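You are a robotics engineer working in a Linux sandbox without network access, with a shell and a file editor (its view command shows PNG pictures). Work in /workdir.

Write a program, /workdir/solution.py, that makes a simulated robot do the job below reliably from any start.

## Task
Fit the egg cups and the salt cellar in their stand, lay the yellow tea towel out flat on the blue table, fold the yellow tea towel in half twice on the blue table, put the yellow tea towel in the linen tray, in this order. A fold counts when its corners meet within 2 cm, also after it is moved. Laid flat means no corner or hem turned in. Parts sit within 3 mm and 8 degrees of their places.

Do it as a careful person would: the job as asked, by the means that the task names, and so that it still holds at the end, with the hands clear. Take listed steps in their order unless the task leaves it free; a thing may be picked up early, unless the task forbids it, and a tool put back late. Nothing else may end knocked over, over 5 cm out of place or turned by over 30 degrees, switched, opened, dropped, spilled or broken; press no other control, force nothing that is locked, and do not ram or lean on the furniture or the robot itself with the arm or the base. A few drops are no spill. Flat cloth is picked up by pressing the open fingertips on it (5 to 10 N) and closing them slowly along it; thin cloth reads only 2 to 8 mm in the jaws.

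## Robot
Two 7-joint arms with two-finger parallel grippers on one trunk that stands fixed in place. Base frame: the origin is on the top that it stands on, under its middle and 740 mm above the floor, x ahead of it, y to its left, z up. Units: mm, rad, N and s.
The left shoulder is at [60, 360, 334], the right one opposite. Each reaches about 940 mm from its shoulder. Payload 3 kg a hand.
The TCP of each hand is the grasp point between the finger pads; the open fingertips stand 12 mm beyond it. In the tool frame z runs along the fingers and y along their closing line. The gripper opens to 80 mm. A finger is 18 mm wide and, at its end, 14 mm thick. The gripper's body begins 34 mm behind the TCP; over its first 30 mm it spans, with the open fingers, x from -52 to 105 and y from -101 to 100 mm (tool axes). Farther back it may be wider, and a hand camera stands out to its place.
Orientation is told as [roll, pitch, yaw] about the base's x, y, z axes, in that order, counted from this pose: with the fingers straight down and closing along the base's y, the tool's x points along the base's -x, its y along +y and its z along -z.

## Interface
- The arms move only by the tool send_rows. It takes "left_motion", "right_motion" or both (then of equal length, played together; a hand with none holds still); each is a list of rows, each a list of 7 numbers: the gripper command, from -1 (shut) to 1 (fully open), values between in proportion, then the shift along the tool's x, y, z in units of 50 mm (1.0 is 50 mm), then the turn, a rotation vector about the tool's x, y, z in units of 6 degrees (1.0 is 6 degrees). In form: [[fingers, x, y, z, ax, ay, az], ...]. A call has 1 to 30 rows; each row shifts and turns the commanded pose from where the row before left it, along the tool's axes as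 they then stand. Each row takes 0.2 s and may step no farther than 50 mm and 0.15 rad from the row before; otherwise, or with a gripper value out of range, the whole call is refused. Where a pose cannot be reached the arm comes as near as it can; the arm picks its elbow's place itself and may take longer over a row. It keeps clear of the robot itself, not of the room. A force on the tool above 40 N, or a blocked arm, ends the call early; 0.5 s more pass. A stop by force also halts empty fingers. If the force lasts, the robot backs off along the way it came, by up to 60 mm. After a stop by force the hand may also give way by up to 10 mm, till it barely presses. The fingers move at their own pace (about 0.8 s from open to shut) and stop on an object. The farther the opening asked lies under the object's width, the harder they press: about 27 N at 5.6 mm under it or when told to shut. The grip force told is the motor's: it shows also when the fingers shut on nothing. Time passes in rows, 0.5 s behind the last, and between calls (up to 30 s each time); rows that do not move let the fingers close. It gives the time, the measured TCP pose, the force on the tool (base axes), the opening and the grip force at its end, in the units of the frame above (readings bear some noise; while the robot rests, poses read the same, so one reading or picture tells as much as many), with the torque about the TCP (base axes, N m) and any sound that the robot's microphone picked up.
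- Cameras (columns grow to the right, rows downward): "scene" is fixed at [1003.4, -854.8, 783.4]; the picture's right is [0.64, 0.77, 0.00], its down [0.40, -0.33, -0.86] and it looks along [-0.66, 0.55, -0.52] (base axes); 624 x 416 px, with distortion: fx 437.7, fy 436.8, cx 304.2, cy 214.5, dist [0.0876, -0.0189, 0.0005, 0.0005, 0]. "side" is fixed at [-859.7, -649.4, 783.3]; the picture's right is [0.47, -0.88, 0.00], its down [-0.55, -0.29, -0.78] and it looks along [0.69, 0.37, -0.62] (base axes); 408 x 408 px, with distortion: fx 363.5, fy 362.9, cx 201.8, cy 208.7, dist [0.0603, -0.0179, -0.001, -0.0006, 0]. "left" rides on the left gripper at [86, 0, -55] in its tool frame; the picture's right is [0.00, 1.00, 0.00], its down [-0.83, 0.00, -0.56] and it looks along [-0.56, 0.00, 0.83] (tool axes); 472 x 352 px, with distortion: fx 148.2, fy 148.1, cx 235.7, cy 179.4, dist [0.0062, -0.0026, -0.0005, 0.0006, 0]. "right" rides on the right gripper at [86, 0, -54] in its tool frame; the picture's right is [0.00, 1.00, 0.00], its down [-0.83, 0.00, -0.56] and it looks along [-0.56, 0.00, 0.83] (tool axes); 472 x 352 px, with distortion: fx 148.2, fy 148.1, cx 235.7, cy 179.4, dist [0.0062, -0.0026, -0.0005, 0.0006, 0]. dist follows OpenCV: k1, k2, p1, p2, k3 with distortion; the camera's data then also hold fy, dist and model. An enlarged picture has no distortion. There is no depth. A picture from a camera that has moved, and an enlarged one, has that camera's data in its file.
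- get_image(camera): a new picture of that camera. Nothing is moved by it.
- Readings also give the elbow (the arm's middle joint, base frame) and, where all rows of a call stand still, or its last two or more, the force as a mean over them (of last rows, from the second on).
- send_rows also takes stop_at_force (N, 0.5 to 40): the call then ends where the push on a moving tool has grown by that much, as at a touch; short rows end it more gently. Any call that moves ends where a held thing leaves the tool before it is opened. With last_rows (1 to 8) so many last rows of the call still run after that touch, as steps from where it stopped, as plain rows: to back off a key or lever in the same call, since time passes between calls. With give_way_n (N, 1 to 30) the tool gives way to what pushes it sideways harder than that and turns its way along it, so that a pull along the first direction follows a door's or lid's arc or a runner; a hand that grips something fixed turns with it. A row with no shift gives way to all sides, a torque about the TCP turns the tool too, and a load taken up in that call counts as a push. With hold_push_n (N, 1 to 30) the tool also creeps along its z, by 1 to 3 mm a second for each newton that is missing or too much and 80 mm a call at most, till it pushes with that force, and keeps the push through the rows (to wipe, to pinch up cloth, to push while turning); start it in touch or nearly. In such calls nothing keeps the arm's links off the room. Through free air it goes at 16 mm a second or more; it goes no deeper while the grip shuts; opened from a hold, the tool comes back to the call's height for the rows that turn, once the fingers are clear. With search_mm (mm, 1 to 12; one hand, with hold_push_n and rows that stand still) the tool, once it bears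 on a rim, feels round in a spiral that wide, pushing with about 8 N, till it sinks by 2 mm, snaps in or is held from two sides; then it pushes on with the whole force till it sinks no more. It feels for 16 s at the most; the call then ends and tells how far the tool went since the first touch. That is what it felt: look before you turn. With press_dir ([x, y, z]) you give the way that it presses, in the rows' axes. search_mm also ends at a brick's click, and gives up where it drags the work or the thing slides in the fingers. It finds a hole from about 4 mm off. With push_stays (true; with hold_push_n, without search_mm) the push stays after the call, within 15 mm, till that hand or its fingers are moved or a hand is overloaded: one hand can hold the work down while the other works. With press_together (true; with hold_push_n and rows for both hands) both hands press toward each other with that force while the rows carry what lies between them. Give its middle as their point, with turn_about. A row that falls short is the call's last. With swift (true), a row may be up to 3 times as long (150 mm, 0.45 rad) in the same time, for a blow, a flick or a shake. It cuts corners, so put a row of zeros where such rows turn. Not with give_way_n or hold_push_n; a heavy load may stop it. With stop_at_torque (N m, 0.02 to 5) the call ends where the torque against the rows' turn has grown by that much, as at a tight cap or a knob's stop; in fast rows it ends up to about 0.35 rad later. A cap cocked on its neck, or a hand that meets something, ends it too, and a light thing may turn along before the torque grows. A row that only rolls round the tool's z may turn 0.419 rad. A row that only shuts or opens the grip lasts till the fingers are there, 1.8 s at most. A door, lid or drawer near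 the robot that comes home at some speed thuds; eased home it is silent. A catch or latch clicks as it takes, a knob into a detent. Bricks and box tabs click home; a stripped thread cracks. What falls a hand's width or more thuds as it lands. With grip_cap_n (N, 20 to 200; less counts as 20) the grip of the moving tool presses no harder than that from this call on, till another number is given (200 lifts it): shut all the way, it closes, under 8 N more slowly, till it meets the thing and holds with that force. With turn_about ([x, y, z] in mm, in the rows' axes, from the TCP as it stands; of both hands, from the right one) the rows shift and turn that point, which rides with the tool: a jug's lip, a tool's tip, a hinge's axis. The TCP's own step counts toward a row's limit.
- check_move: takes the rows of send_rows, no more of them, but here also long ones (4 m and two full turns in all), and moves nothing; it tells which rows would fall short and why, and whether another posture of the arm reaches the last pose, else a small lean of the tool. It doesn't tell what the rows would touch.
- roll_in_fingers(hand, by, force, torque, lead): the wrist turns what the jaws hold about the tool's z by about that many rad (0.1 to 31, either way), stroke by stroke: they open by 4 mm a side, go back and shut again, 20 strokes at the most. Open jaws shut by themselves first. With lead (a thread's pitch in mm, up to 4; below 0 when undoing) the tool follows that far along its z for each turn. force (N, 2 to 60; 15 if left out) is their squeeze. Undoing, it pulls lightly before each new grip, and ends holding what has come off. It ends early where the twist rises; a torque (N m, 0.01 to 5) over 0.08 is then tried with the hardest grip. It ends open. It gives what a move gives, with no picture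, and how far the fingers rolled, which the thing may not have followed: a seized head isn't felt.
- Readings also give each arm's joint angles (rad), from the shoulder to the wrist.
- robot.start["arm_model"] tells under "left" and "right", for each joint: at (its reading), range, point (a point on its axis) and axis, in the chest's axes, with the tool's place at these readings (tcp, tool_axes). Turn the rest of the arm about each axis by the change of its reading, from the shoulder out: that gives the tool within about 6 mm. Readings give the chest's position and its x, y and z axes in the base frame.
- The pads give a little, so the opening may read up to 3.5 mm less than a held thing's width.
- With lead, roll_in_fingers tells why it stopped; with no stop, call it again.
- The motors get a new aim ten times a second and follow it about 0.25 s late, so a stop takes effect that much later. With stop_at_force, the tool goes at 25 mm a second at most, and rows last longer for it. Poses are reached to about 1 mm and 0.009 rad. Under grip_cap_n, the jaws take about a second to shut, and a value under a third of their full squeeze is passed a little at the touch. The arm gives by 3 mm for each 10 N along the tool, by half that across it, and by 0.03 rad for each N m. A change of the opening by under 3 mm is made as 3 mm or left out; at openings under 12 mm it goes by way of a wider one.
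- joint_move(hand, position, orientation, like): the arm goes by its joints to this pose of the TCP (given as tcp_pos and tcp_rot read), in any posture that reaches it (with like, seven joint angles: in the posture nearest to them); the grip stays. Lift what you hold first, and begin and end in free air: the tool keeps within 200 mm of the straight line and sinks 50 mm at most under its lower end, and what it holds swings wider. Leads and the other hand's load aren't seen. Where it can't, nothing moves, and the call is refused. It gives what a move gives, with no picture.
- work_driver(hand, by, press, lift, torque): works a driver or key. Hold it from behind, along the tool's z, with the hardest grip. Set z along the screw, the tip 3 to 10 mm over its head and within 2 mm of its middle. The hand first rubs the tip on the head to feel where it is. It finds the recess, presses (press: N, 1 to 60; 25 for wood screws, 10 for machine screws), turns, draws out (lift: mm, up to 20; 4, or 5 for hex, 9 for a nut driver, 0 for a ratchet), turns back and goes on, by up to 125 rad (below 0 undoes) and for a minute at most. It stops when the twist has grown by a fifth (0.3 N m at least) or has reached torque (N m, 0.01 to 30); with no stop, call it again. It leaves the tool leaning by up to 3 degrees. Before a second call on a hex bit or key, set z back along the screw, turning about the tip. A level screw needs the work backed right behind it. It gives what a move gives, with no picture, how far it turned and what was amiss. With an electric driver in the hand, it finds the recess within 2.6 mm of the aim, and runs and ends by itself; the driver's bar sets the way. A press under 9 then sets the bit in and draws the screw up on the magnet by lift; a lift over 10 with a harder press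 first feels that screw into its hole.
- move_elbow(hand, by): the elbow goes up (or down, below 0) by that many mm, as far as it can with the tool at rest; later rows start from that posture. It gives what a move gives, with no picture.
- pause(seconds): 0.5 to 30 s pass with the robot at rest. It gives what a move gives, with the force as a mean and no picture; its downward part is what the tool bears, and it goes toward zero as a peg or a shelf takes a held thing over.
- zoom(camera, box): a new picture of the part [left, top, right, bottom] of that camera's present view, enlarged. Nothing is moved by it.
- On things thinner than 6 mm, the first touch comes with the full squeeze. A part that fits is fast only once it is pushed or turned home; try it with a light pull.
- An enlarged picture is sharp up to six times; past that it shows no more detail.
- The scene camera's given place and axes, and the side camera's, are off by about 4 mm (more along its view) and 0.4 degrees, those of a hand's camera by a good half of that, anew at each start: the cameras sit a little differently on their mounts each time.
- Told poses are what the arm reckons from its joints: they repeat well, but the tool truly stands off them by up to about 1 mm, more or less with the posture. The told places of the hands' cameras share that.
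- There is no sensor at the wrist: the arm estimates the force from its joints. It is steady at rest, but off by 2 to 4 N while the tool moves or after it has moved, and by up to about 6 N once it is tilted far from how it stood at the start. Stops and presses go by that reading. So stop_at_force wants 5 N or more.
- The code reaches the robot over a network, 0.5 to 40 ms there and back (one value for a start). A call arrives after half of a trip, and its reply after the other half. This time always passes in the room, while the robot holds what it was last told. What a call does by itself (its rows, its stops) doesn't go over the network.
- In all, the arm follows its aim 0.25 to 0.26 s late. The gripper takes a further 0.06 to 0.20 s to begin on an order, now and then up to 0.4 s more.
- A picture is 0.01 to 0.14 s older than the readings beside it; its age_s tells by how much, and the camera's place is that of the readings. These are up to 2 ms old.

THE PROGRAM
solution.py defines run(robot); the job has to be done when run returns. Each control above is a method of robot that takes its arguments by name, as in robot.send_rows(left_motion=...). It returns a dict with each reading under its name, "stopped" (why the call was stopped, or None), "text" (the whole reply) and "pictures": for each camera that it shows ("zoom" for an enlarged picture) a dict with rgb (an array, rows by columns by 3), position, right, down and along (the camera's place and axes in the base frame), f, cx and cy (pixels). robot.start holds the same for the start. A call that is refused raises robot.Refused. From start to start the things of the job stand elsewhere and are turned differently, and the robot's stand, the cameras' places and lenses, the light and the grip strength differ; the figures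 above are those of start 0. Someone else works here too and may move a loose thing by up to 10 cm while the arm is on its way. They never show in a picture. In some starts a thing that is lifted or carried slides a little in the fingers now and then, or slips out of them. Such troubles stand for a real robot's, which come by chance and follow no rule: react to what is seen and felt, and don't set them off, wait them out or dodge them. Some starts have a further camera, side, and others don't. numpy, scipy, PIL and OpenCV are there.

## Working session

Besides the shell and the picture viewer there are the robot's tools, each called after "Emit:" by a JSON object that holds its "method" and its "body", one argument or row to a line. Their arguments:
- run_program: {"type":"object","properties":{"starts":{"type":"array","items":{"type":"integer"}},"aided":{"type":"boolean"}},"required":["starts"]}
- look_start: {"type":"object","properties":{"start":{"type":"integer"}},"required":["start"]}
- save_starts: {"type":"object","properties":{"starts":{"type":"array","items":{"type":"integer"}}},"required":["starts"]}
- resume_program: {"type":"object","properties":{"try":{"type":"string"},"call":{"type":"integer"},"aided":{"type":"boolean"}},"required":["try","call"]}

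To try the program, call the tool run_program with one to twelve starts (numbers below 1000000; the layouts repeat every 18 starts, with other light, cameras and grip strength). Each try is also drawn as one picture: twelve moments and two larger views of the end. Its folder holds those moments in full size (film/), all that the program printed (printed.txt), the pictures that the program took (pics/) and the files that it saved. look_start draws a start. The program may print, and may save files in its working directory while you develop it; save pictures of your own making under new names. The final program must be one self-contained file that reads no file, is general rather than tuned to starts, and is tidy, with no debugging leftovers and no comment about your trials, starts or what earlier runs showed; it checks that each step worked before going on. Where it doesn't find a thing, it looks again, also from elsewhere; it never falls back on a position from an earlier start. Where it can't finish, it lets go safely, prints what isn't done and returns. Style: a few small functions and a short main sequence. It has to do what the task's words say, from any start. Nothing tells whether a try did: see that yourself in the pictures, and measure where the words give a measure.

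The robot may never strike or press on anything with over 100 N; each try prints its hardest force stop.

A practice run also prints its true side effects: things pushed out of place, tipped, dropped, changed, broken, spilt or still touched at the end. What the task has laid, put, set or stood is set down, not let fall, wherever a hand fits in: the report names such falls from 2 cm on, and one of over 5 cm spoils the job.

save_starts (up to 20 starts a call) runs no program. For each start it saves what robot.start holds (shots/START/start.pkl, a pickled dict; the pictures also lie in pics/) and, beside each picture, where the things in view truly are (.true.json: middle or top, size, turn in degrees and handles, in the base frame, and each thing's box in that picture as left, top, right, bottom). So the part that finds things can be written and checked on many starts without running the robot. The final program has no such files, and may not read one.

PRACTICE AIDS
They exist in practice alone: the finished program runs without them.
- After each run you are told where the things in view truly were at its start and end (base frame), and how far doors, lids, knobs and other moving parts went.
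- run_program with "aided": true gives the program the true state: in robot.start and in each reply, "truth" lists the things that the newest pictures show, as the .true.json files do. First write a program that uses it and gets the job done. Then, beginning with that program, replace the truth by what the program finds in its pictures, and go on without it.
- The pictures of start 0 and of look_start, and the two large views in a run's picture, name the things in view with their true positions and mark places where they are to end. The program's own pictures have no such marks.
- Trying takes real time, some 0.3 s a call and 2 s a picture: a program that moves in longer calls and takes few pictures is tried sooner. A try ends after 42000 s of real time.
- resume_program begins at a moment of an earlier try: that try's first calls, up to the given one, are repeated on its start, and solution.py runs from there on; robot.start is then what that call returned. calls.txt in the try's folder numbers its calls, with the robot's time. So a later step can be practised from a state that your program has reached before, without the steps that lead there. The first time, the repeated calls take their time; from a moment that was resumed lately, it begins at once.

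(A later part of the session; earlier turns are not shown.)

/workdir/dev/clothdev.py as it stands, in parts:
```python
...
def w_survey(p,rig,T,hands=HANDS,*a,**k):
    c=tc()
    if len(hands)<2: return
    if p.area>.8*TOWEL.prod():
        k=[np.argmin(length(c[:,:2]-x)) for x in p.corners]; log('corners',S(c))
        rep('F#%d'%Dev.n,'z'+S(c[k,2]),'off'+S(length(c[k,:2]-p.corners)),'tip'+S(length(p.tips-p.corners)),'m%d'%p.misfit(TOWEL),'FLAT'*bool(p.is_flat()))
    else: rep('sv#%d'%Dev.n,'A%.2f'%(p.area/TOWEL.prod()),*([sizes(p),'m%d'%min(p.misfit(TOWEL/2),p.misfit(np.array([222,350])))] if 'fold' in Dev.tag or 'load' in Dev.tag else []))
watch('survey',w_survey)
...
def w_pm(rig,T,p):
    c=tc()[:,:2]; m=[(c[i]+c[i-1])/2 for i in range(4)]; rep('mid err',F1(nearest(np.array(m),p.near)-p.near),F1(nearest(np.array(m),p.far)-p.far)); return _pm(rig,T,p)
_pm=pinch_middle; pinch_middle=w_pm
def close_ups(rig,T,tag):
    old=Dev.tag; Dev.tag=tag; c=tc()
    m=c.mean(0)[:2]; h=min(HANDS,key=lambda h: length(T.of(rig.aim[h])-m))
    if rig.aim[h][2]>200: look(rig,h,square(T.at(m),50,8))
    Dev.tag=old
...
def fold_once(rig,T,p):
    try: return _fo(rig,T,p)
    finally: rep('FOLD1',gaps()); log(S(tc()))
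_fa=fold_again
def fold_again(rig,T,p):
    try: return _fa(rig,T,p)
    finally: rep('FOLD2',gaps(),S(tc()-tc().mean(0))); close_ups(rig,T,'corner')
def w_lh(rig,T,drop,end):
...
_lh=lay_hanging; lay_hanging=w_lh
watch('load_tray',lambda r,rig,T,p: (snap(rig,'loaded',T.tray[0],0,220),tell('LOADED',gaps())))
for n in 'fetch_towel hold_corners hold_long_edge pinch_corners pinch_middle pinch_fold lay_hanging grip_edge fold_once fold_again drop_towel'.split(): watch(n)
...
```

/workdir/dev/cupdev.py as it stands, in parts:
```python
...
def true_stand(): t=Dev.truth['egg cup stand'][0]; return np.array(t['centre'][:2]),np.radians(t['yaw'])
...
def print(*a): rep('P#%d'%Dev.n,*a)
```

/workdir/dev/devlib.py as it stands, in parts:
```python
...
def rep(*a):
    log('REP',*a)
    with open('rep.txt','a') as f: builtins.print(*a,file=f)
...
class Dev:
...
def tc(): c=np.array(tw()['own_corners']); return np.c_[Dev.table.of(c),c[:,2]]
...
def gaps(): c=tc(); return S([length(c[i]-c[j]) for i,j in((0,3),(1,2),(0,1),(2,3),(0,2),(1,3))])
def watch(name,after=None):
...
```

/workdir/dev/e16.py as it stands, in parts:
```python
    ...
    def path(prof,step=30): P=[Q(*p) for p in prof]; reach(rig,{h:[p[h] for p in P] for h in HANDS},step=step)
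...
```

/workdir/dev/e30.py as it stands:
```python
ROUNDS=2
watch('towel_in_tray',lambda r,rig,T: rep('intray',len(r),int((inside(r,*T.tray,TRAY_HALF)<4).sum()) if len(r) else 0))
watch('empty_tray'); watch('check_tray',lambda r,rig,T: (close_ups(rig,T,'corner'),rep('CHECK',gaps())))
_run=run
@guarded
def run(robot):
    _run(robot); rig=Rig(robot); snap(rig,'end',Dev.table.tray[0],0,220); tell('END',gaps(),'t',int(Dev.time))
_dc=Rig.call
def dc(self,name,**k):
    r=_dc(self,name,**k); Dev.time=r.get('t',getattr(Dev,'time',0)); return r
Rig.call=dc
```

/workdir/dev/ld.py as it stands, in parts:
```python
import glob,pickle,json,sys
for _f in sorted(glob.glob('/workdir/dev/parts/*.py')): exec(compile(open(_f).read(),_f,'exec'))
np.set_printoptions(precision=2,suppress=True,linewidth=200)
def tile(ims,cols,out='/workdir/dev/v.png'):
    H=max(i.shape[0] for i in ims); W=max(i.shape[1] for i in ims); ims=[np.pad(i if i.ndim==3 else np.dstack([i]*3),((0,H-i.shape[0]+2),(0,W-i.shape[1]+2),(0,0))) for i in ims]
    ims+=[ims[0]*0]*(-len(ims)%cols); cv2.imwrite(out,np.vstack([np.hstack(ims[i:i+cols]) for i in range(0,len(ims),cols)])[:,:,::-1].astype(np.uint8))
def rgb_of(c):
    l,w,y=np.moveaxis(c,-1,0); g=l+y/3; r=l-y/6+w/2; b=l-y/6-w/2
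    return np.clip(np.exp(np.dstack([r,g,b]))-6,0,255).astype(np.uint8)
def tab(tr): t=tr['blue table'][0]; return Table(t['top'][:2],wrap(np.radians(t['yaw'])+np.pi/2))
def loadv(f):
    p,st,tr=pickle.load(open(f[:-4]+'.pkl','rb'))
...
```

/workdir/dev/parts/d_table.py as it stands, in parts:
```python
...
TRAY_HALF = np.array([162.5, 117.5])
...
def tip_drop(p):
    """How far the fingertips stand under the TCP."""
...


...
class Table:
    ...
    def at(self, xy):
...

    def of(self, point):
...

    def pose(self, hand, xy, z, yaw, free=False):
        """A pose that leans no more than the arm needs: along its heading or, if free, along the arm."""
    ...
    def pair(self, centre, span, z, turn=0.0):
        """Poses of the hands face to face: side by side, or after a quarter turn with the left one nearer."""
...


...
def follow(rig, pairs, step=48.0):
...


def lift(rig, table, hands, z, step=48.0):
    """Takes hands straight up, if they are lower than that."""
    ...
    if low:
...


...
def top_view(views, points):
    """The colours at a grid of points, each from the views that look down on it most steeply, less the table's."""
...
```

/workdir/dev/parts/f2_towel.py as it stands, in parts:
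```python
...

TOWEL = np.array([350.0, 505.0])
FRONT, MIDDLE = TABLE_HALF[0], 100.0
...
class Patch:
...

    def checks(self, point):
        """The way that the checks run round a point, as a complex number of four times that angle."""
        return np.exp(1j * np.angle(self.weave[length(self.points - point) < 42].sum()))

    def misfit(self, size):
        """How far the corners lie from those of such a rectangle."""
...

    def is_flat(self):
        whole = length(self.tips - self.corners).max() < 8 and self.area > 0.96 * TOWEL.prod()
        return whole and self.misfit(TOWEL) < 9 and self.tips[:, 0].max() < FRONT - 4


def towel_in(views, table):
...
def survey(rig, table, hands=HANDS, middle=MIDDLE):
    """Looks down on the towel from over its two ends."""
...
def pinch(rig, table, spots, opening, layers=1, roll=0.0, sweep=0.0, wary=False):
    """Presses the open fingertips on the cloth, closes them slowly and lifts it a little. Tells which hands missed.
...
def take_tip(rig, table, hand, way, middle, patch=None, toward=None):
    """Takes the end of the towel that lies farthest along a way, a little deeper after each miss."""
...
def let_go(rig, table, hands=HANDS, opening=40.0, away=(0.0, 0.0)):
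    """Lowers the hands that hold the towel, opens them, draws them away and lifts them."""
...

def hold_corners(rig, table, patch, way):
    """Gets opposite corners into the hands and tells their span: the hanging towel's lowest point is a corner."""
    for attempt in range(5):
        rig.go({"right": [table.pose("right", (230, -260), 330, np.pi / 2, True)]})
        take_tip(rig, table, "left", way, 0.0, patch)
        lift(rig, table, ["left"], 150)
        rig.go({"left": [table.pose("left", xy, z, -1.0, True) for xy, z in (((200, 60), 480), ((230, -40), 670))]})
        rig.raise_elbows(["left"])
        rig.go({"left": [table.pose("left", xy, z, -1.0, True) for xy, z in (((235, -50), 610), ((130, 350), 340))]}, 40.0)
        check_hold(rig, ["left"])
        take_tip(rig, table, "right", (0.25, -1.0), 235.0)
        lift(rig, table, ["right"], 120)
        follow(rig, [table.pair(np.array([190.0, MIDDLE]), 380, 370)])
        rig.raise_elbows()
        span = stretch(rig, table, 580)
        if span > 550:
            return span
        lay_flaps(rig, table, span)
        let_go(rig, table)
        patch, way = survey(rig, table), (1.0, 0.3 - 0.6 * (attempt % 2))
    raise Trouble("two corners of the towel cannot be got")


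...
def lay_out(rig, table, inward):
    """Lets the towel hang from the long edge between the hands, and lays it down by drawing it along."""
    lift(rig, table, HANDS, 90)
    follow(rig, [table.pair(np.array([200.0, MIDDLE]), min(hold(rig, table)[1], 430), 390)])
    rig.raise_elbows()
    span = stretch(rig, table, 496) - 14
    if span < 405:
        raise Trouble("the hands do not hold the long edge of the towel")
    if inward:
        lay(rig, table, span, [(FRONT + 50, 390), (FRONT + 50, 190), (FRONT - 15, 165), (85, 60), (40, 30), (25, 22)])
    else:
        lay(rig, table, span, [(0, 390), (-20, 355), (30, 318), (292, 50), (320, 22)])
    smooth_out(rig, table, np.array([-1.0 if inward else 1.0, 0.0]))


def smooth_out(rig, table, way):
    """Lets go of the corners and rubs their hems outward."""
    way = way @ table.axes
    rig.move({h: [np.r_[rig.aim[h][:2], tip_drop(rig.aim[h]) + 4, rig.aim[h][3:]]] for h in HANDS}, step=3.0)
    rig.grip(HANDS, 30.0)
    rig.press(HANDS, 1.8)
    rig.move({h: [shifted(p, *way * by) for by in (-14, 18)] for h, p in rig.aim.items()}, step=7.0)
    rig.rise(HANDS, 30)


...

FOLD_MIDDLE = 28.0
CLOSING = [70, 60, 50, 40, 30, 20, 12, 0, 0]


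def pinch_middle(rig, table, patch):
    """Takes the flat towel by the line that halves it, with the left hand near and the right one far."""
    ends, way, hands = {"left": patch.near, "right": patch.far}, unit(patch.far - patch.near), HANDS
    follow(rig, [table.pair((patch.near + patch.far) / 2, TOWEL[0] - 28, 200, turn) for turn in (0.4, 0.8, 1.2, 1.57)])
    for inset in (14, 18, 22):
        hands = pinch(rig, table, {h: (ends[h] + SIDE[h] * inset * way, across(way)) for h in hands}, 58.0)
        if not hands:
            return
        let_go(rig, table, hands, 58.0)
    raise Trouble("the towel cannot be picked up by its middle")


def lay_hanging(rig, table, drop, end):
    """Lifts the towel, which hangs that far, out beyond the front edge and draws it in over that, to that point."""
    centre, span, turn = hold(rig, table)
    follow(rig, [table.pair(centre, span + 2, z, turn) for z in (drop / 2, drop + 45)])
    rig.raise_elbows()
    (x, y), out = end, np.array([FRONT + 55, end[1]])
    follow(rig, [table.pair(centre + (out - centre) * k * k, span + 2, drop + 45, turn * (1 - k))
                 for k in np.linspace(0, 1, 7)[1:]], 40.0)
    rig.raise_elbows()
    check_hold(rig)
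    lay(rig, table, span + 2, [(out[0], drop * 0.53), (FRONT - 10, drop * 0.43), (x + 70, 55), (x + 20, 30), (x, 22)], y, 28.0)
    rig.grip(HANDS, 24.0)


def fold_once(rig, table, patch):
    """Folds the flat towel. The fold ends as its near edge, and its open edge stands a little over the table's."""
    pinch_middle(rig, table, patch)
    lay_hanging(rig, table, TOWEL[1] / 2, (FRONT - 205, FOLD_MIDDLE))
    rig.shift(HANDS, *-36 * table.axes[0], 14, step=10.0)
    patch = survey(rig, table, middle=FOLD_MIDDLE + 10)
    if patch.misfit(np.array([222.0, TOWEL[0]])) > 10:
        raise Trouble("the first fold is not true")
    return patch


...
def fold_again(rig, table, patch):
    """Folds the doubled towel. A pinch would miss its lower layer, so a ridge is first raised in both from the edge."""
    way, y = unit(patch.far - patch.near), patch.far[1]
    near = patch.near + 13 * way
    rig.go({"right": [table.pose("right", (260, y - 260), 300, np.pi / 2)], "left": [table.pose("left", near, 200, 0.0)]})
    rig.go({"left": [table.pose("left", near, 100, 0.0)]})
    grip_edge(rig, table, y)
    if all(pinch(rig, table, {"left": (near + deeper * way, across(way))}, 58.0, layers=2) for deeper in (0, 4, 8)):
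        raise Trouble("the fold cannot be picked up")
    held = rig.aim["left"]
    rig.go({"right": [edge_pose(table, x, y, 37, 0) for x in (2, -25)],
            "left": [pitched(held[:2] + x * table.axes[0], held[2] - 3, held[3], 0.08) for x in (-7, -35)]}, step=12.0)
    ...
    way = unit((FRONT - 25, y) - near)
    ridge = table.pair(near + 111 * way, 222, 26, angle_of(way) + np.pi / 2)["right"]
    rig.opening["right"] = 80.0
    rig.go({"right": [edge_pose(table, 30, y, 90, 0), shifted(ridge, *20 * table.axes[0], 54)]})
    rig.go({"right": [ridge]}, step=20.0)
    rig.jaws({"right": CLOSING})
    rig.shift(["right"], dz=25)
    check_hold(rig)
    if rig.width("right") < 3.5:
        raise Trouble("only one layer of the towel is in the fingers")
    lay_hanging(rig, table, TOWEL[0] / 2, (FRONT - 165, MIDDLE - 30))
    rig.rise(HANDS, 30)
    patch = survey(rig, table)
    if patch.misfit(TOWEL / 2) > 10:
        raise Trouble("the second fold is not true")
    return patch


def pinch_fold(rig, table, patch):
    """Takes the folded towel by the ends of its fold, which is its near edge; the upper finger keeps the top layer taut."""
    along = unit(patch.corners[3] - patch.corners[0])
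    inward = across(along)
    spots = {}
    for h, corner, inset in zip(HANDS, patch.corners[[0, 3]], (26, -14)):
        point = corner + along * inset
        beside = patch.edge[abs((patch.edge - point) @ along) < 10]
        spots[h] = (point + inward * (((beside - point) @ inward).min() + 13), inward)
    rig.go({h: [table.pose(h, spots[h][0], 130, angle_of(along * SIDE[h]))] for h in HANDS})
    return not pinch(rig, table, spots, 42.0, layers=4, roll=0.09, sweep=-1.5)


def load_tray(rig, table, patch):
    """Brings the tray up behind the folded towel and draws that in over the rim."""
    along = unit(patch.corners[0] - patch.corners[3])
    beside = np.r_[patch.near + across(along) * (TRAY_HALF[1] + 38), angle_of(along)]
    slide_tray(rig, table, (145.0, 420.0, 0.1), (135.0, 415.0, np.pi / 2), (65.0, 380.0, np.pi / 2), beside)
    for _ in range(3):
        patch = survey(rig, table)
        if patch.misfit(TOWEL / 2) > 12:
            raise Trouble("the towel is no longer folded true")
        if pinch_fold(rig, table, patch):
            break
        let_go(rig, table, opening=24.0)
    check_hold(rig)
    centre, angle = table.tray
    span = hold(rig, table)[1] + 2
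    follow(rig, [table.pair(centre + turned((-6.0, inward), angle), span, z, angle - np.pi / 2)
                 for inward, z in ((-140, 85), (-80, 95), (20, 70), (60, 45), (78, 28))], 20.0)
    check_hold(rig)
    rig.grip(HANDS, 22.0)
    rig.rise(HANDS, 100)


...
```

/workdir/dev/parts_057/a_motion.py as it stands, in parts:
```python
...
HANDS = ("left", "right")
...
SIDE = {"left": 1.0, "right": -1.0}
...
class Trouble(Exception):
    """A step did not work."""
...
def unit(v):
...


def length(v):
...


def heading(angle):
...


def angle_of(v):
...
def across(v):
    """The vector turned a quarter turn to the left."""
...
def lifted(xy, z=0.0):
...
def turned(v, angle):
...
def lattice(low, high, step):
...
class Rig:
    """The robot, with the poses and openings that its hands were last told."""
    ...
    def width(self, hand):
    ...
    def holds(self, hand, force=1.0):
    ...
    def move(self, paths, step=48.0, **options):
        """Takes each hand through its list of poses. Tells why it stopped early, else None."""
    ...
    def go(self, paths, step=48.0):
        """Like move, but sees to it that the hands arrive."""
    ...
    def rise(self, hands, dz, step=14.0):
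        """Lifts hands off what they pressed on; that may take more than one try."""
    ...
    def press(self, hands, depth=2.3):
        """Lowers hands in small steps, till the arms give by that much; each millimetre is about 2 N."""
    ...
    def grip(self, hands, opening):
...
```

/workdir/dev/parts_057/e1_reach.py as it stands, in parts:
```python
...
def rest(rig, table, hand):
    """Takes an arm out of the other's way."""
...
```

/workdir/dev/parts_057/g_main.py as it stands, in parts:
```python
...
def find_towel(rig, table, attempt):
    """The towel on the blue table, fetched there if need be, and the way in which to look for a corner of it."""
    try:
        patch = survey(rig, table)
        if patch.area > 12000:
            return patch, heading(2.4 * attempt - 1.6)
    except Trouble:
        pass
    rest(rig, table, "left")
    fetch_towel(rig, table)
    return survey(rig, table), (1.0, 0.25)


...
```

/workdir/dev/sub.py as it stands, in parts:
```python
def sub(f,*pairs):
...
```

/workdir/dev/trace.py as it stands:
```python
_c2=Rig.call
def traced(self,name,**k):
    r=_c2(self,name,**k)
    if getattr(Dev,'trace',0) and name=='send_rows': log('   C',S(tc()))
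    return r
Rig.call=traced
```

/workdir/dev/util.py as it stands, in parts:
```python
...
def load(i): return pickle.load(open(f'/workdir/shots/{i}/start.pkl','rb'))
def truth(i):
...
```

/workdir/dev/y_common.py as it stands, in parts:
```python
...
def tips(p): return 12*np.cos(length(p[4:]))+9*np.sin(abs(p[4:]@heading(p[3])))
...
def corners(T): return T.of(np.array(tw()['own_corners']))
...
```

View /workdir/dev/v.png

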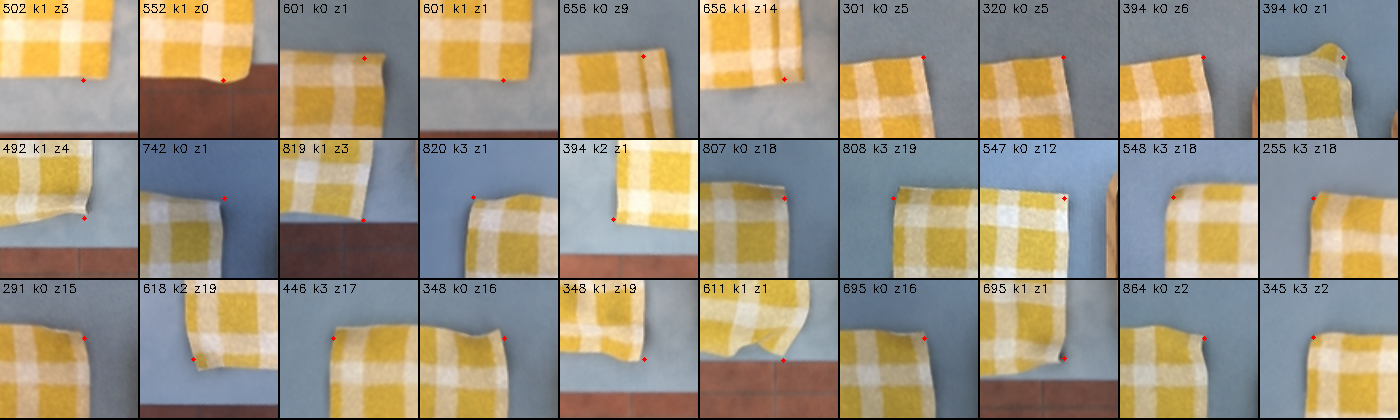

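```bash
cd /workdir/dev; cat > flatset.py <<'E'
from ld import *
import re,util
def flats(runs):
  for R in sorted(sum([glob.glob('/workdir/runs/%s_start*/'%r) for r in runs],[])):
    s=int(R[-4:-1]); t=open(R+'log.txt').read(); T=tab({x['name']:[x] for x in util.truth(s%18)}); T.tray=(np.array([180,520.]),0.); T.stand=(np.array([-2000.,0]),0)
    cam=re.search(r'REP cam (\S+) (\S+)',t); cam=dict(l=eval(cam[1]),r=eval(cam[2])) if cam else dict(l=(0,0),r=(0,0))
    for m in re.finditer(r'^#\d+ (s\d+_\S*_l)\n#(\d+) (s\d+_\S*_r)\ncorners',t,re.M):
        V=[]
        for f in(m[1],m[3]):
            v,st,tr=loadv(R+f+'.png'); v.position[:2]-=turned(cam[f[-1]],T.angle+(-1 if f[-1]=='l' else 1)*np.pi/2); V.append(v)
        C=np.array(tr['yellow tea towel'][0]['own_corners']); yield s,int(m[2]),V,T,np.c_[T.of(C),C[:,2]]
if __name__=='__main__':
    D=[]
    for s,n,V,T,C in flats(sys.argv[1:]):
        p=towel_in(V,T)
        if p.misfit(TOWEL)>14: continue
        C=C[[np.argmin(length(C[:,:2]-x)) for x in p.corners]]
        u,v=np.moveaxis(lattice((-12,-12),TOWEL+12,1.)/TOWEL,-1,0)[...,None]; c=p.corners
        g=(c[3]*(1-u)+c[2]*u)*(1-v)+(c[0]*(1-u)+c[1]*u)*v
        D.append(dict(s=s,n=n,col=top_view(V,lifted(T.at(g),3.))[0].astype(np.float16),C=C,c=c,tips=p.tips,m=p.misfit(TOWEL)))
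    pickle.dump(D,open('/tmp/flats.pkl','wb')); print(len(D))
E
python3 flatset.py 057; cat > t24.py <<'E'
from ld import *
D=pickle.load(open('/tmp/flats.pkl','rb'))
G=[d for d in D if length(d['C'][:,:2]-d['c']).max()<9 and d['C'][:,2].max()<10]; print(len(G),{d['s'] for d in G})
M=np.mean([d['col'].astype(float) for d in G],0); print(np.round([[length(d['c'][i]-d['c'][i-1]) for i in range(4)] for d in G]).T)
tile([np.clip(M[...,1]*150,0,255).astype(np.uint8),np.clip(G[0]['col'][...,1].astype(float)*150,0,255).astype(np.uint8)],2)
for ax in(0,1):
    p=M[30:-30,:,1].mean(0) if ax else M[:,30:-30,1].mean(1); print(np.round(np.where((p[1:-1]>=p[:-2])[:]&0,0,0).sum()),(np.nonzero(np.diff(p>(p[30:-30].max()+p[30:-30].min())/2))[0]-11.5).tolist())
E
python3 t24.py
```

```text
86
16 {161, 162, 163, 167, 156, 157}
[[511. 508. 508. 509. 508. 509. 510. 508. 510. 514. 514. 507. 510. 510. 515. 514.]
 [358. 356. 357. 352. 350. 350. 337. 349. 351. 347. 350. 354. 347. 350. 351. 351.]
 [515. 517. 518. 516. 516. 516. 513. 517. 515. 514. 513. 513. 515. 513. 507. 506.]
 [352. 351. 351. 355. 351. 353. 338. 353. 355. 352. 354. 350. 356. 355. 348. 350.]]
0 [6.5, 15.5, 48.5, 64.5, 96.5, 113.5, 144.5, 163.5, 193.5, 210.5, 241.5, 259.5, 291.5, 306.5, 339.5, 346.5]
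0 [1.5, 8.5, 26.5, 57.5, 75.5, 104.5, 122.5, 153.5, 172.5, 201.5, 221.5, 251.5, 272.5, 301.5, 320.5, 350.5, 368.5, 398.5, 416.5, 446.5, 464.5, 494.5]
```

View /workdir/dev/v.png

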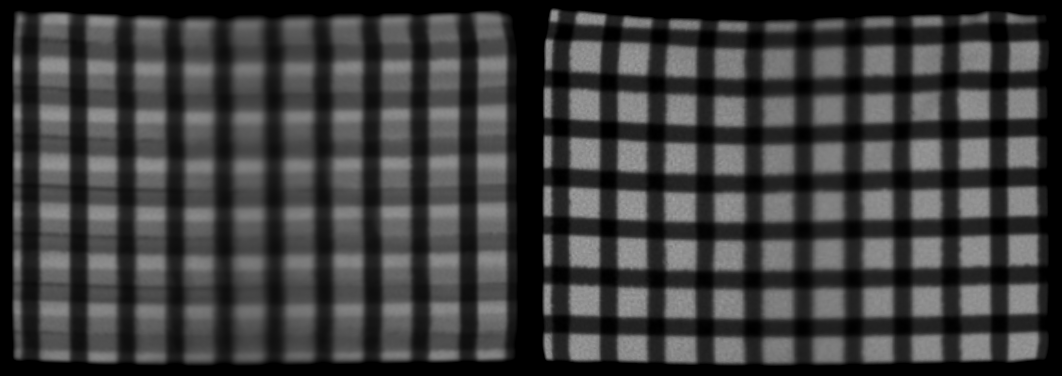

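```bash
cd /workdir/dev; cat > t25.py <<'E'
import re,glob,sys,numpy as np,collections
S=collections.defaultdict(list)
for d in sorted(sum([glob.glob('/workdir/runs/%s_start*'%r) for r in sys.argv[1:]],[])):
    k=None;n=0
    for l in open(d+'/rep.txt'):
        l=l.strip()
        if l.startswith('ptip'): n=0;k='first'
        elif l in('in','out'): n+=1; k='first' if n==1 and k=='first' else l+('flip' if l=='in' and n==6 else '')
        elif l=='ramp': k='ramp'
        elif k and (m:=re.match(r'F#\d+ z(\S+) off(\S+) tip(\S+) m(\d+)',l)):
            z,o,t=[np.array(eval(m[i])) for i in(1,2,3)]; S[k,int(d[-3:])%2 if k in('in','out') else 2].append(np.r_[(z<=12)&(o<=12)&(t<=12),int(m[4])<10]); k=None
for k,v in sorted(S.items()): v=np.array(v); print(k,len(v),'ok per corner, misfit',v.mean(0).round(2),'all',v.all(1).mean().round(2))
E
python3 t25.py 057; grep -E '^(F#|in$|out$|ramp|pcor|span)' ../runs/057_start163/rep.txt | cut -c1-70 | tr '\n' ';'
```

```text
('first', 2) 14 ok per corner, misfit [0.07 0.64 0.93 0.29 0.29] all 0.07
('in', 0) 10 ok per corner, misfit [0.4 0.7 1.  0.6 0.7] all 0.3
('in', 1) 14 ok per corner, misfit [0.79 0.93 0.79 0.79 0.79] all 0.43
('inflip', 2) 4 ok per corner, misfit [0.5  0.75 0.75 0.25 0.5 ] all 0.0
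('out', 0) 10 ok per corner, misfit [0.5 0.2 0.6 0.6 0.5] all 0.0
('out', 1) 17 ok per corner, misfit [0.53 0.53 0.59 0.76 0.59] all 0.24
('ramp', 2) 37 ok per corner, misfit [0.76 0.73 0.81 0.78 0.81] all 0.46
span 534;span 579;span 474;in;span 503;span 575;span 486;in;F#447 z[2,1,23,5] off[17,4,31,87] tip[3,1,28,5] m44 ;pcor lX r2.4/14;pcor l2.7/15;span 467;out;F#494 z[15,1,11,5] off[8,31,10,1] tip[6,2,9,4] m15 ;pcor l1.9/18 r1.9/21;span 492;in;F#521 z[5,1,13,12] off[3,9,7,1] tip[4,11,5,5] m10 ;ramp;F#533 z[5,1,12,12] off[3,8,6,1] tip[4,10,4,5] m10 ;pcor lX r2.4/15;pcor l2.7/20;span 495;out;F#571 z[5,1,24,9] off[3,13,19,2] tip[5,8,15,7] m15 ;pcor l2.7/17 r1.9/19;span 495;in;F#596 z[3,4,23,10] off[5,4,17,0] tip[8,7,14,6] m6 ;ramp;F#618 z[3,4,19,7] off[5,5,12,1] tip[8,7,9,7] m6 ;pcor lX r2.4/13;pcor l2.7/14;span 487;in;F#664 z[6,3,1,18] off[31,4,4,33] tip[3,5,5,5] m18 ;pcor lX r2.7/15;pcor lX;pcor l2.7/21;span 488;out;F#717 z[1,1,1,1] off[2,22,4,11] tip[3,6,4,14] m17 ;pcor l2.7/15 r2.7/13;span 490;in;F#743 z[1,3,1,1] off[5,4,3,11] tip[9,6,4,13] m6 ;ramp;F#761 z[1,3,1,1] off[2,4,3,8] tip[2,6,4,8] m6 ;pcor lX r2.7/15;pcor l2.7/20;span 490;out;F#800 z[1,2,1,1] off[2,6,5,7] tip[5,7,5,9] m5 ;ramp;F#820 z[1,3,1,1] off[2,7,2,6] tip[5,11,3,8] m5 ;pcor l2.7/17 r2.7/14;span 495;in;F#846 z[1,4,1,2] off[3,3,4,16] tip[7,4,6,11] m7 ;ramp;F#864 z[1,4,1,1] off[3,3,5,33] tip[2,4,5,18] m5 ;
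```

```bash
cd /workdir/dev; python3 - <<'E'
from sub import sub
import re
f='parts/f2_towel.py'; s=open(f).read()
def cut(name):
    global s
    i=s.index('def %s('%name); j=s.index('\n\n\n',i); old=s[i:j+3]; return old
sub(f,
('TOWEL = np.array([350.0, 505.0])','TOWEL = np.array([351.0, 511.0])'),
('''    def checks(self, point):''','''    def brink(self, point, inward):
        """Where the line along which a way leads in through a point crosses the edge."""
        beside = self.edge[abs((self.edge - point) @ across(inward)) < 10] - point
        return point + inward * np.percentile((beside @ inward)[beside @ inward < 40], 50)

    def checks(self, point):'''),
('''        whole = length(self.tips - self.corners).max() < 8 and self.area > 0.96 * TOWEL.prod()
        return whole and self.misfit(TOWEL) < 9 and self.tips[:, 0].max() < FRONT - 4''',
'''        sides = length(self.corners - np.roll(self.corners, 1, axis=0))
        whole = length(self.tips - self.corners).max() < 9.5 and (sides > np.tile(TOWEL[::-1], 2) - 12).all()
        return whole and self.area > 0.95 * TOWEL.prod() and self.misfit(TOWEL) < 9 and self.tips[:, 0].max() < FRONT - 4'''),
(cut('smooth_out'),''),
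('''    smooth_out(rig, table, np.array([-1.0 if inward else 1.0, 0.0]))
''','''    rig.grip(HANDS, 30.0)
    rig.rise(HANDS, 30)
'''),
('''        take_tip(rig, table, "right", (0.25, -1.0), 235.0)
        lift(rig, table, ["right"], 120)
        follow(rig, [table.pair(np.array([190.0, MIDDLE]), 380, 370)])
''','''        tail = find_tail(rig, table)
        if tail is None:
            rest(rig, table, "right")
            rig.go({"left": [table.pose("left", xy, z, -1.0, True) for xy, z in (((200, -40), 340), ((200, 230), 110))]}, 40.0)
            let_go(rig, table, ["left"])
            patch, way = survey(rig, table), (0.25, -1.0)
            continue
        take_tip(rig, table, "right", (0.25, -1.0), 235.0, tail)
        lift(rig, table, ["right"], 120)
        follow(rig, [table.pair(np.array([190.0, MIDDLE]), 320, 370)])
'''),
('''def hold_corners(''','''def find_tail(rig, table):
    """The end of the towel that trails from the left hand, or None if it hangs too short for the right one."""
    with contextlib.suppress(Trouble):
        tail = survey(rig, table, ["right"], 235.0)
        if tail.points[:, 1].min() < 215:
            return tail
    return None


def hold_corners('''),
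('''    ends, way, hands = {"left": patch.near, "right": patch.far}, unit(patch.far - patch.near), HANDS
''','''    way, hands = unit(patch.far - patch.near), HANDS
    ends = {"left": patch.brink(patch.near, way), "right": patch.brink(patch.far, -way)}
'''),
('near = patch.near + 13 * way','near = patch.brink(patch.near, way) + 13 * way'),
('(FRONT - 165, MIDDLE - 30))','(FRONT - 176, MIDDLE - 30))'),
(cut('pinch_fold'),'''def pinch_fold(rig, table, patch):
    """Takes the folded towel by the ends of its fold, its near edge: one finger scoops that up against the other."""
    along = unit(patch.corners[3] - patch.corners[0])
    inward, hands = across(along), HANDS
    for deeper in (0, 3, 6):
        points = {"left": patch.corners[0] + 22 * along, "right": patch.corners[3] - (30 + 2 * deeper) * along}
        spots = {h: (patch.brink(points[h], inward) + (9 + deeper) * inward, inward) for h in hands}
        rig.go({h: [table.pose(h, spots[h][0], 130, angle_of(along * SIDE[h]))] for h in hands})
        pinch(rig, table, spots, 42.0, layers=3, roll=0.09, sweep=-1.0)
        hands = [h for h in HANDS if not rig.holds(h) or rig.width(h) < ALL_LAYERS[h]]
        if not hands:
            return
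        let_go(rig, table, opening=24.0)
        patch, hands = survey(rig, table), HANDS
        along = unit(patch.corners[3] - patch.corners[0])
        inward = across(along)
    raise Trouble("the folded towel cannot be picked up")


'''),
('if rig.width("right") < 3.5:','if rig.width("right") < TWO_LAYERS:'),
('CLOSING = [','TWO_LAYERS = 3.4\nCLOSING = ['))
s=open(f).read()
sub(f,(cut('pinch_fold'),'''def pinch_fold(rig, table, patch, deeper):
    """Takes the folded towel by the ends of its fold, its near edge: one finger scoops that up against the other."""
    along = unit(patch.corners[3] - patch.corners[0])
    inward = across(along)
    points = {"left": patch.corners[0] + 22 * along, "right": patch.corners[3] - 30 * along}
    spots = {h: (patch.brink(points[h], inward) + (9 + deeper) * inward, inward) for h in HANDS}
    rig.go({h: [table.pose(h, spots[h][0], 130, angle_of(along * SIDE[h]))] for h in HANDS})
    return not pinch(rig, table, spots, 42.0, layers=3, roll=0.09, sweep=-1.0) and rig.width("right") > TWO_LAYERS


'''),
('TRAY_HALF[1] + 38','TRAY_HALF[1] + 46'),
('''    for _ in range(3):
        patch = survey(rig, table)
        if patch.misfit(TOWEL / 2) > 12:''','''    for deeper in (0, 3, -2, 6):
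        patch = survey(rig, table)
        if patch.misfit(TOWEL / 2) > 12:'''),
('if pinch_fold(rig, table, patch):','if pinch_fold(rig, table, patch, deeper):'),
('((-140, 85), (-80, 95), (20, 70), (60, 45), (78, 28))','((-145, 75), (-80, 85), (20, 70), (60, 45), (76, 28))'),
('''    rig.grip(HANDS, 22.0)
    rig.rise(HANDS, 100)''','''    rig.grip(HANDS, 24.0)
    rig.rise(HANDS, 100)'''))
sub('parts/g_main.py',('''            return patch, heading(2.4 * attempt - 1.6)''','''            folded = min(patch.misfit(TOWEL / 2), patch.misfit(ONCE_FOLDED)) < 30
            return patch, (1.0, -1.0) if folded else heading(2.4 * attempt - 1.6)'''))
sub(f,('patch.misfit(np.array([222.0, TOWEL[0]])) > 10','patch.misfit(ONCE_FOLDED) > 10'),('FOLD_MIDDLE = 28.0\n','FOLD_MIDDLE = 28.0\nONCE_FOLDED = np.array([219.0, 357.0])\n'))
E
cat > t26.py <<'E'
from ld import *
ims=[]
for f in ['057_start164/s66_see_tray_l','057_start164/s70_see_tray_l']+[x[14:-4] for x in sorted(glob.glob('/workdir/runs/057_start166/s*see_tray_l.png'))[-4:-3]]:
    v,st,tr=loadv('/workdir/runs/'+f+'.png'); t=tr['linen tray inside'][0]; g=np.array(t['top'][:2])+turned(lattice(-TRAY_HALF-10,TRAY_HALF+10,1.),np.radians(t['yaw'])+np.pi/2)
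    c,seen=top_view([v],lifted(g,12.)); ims+=[np.clip(c[...,0]*100+128,0,255),np.clip(c[...,1]*120,0,255),np.clip(c[...,2]*150+60,0,255)]
tile([i.astype(np.uint8) for i in ims],6)
E
python3 t26.py
```

```text
(no output)
```

View /workdir/dev/v.png

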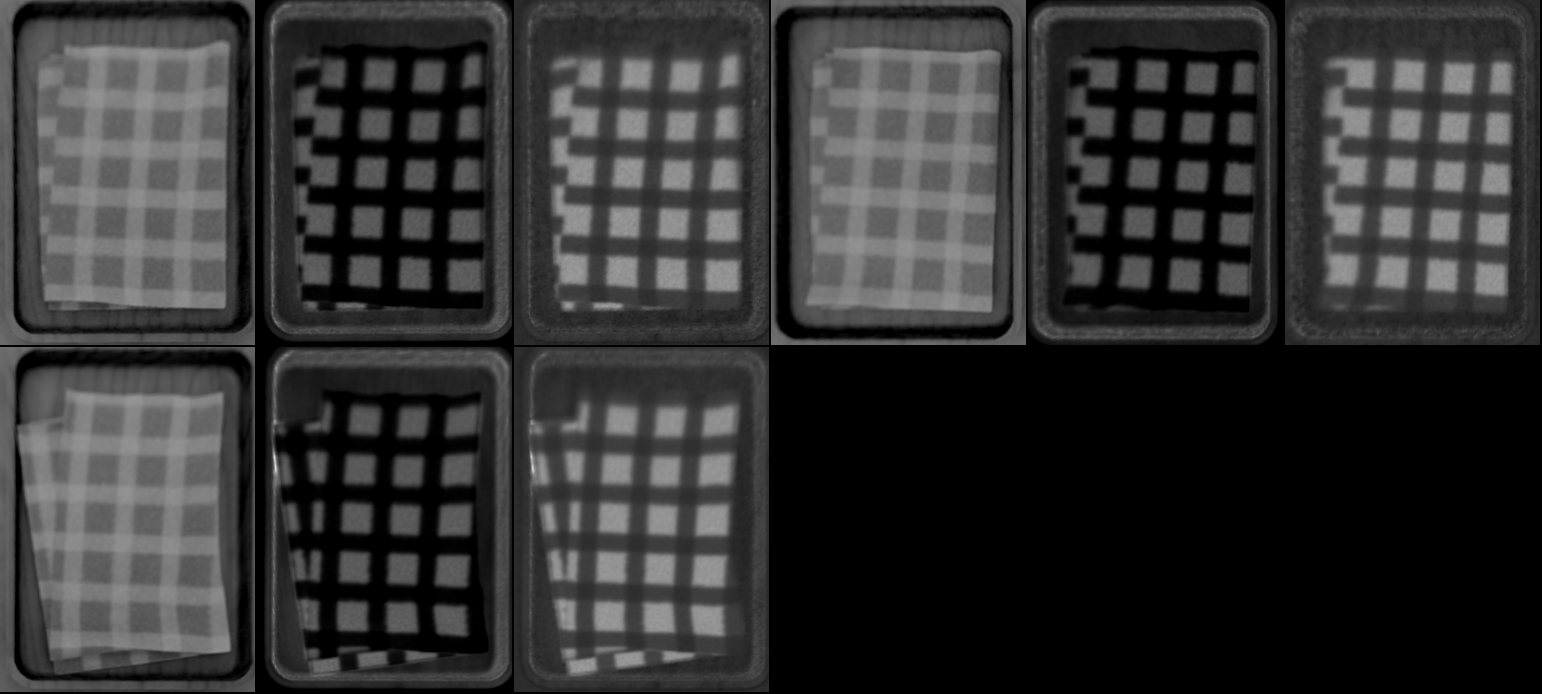

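```bash
cd /workdir/dev; cat > e41.py <<'E'
def print(*a): rep('P#%d'%Dev.n,*a)
_fs=fill_stand
def fill_stand(rig,T):
    try: _fs(rig,T)
    except Trouble as e: rep('PARTS FAILED'); T.stand=true_stand(); rest(rig,T,'left')
SURVEYS=4
def pat(rig,T,p):
    h='right'; path=[T.pose(h,p.corners[2]+turned(unit((1.,-.5)),p.turn)*o,15,np.pi/2) for o in(-48,-20,-10)]
    for q,z in zip(path,(17,14,9.5)): q[2]=tip_drop(q)+z
    rig.opening[h]=0.; rig.go({h:[T.pose(h,T.of(path[0]),100,np.pi/2)]}); rig.go({h:path[:1]},step=22.); rig.move({h:path[1:]},step=7.); rig.press([h],1.2); rig.rise([h],35); rig.opening[h]=40.; lift(rig,T,[h],130)
def stack(): c=tc(); c=c[np.argsort(c[:,2])]; return 'G%d x%s y%s z%s'%(max(eval(gaps())),S(c[:,0]-c[0,0]),S(c[:,1]-c[0,1]),S(c[:,2]))
_fo2=fold_once
def fold_once(rig,T,p):
    Dev.trace=1
    try: return _fo2(rig,T,p)
    except Trouble: Dev.trace=0; raise
_fa2=fold_again
def fold_again(rig,T,p):
    try: p=_fa2(rig,T,p)
    except Trouble: Dev.trace=0; raise
    finally: rep('F2',stack())
    if START%2: pat(rig,T,p); p=survey(rig,T); rep('PAT',stack()); close_ups(rig,T,'corner')
    return p
watch('load_tray',lambda *a: (setattr(Dev,'trace',0),rep('LD',stack())))
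class Enough(BaseException): pass
_c3=Rig.call
def capped(self,name,**k):
    if Dev.n==CAP: rep('CAP'); Dev.n+=1; raise KeyError('cap')
    return _c3(self,name,**k)
Rig.call=capped; CAP=950
E
sed -i 's/^ROUNDS=2/ROUNDS=4/' e30.py; sed -i "s/rep('FOLD2',gaps(),S(tc()-tc().mean(0))); //; s/rep('FOLD1',gaps())/rep('FOLD1',S(sorted(eval(gaps()))[:2]))/; s/tell('LOADED',gaps())/0/; s/rep('mid err'/log('mid err'/; s/np.array(\[222,350\])/ONCE_FOLDED/" clothdev.py
./build.sh cupdev.py clothdev.py m1.py; timeout 500 python3 mock.py 3 1 2>&1 | tail -5 | cut -c1-300; ./build.sh cupdev.py clothdev.py trace.py e41.py e30.py
```

```text
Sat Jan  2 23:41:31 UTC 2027
CLOSE 161 pinch_fold 3 213
CLOSE 161 pinch_fold 3 219
CLOSE 162 pinch_fold 3 220
CLOSE 163 pinch_fold 3 225
t 182.6
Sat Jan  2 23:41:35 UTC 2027
```

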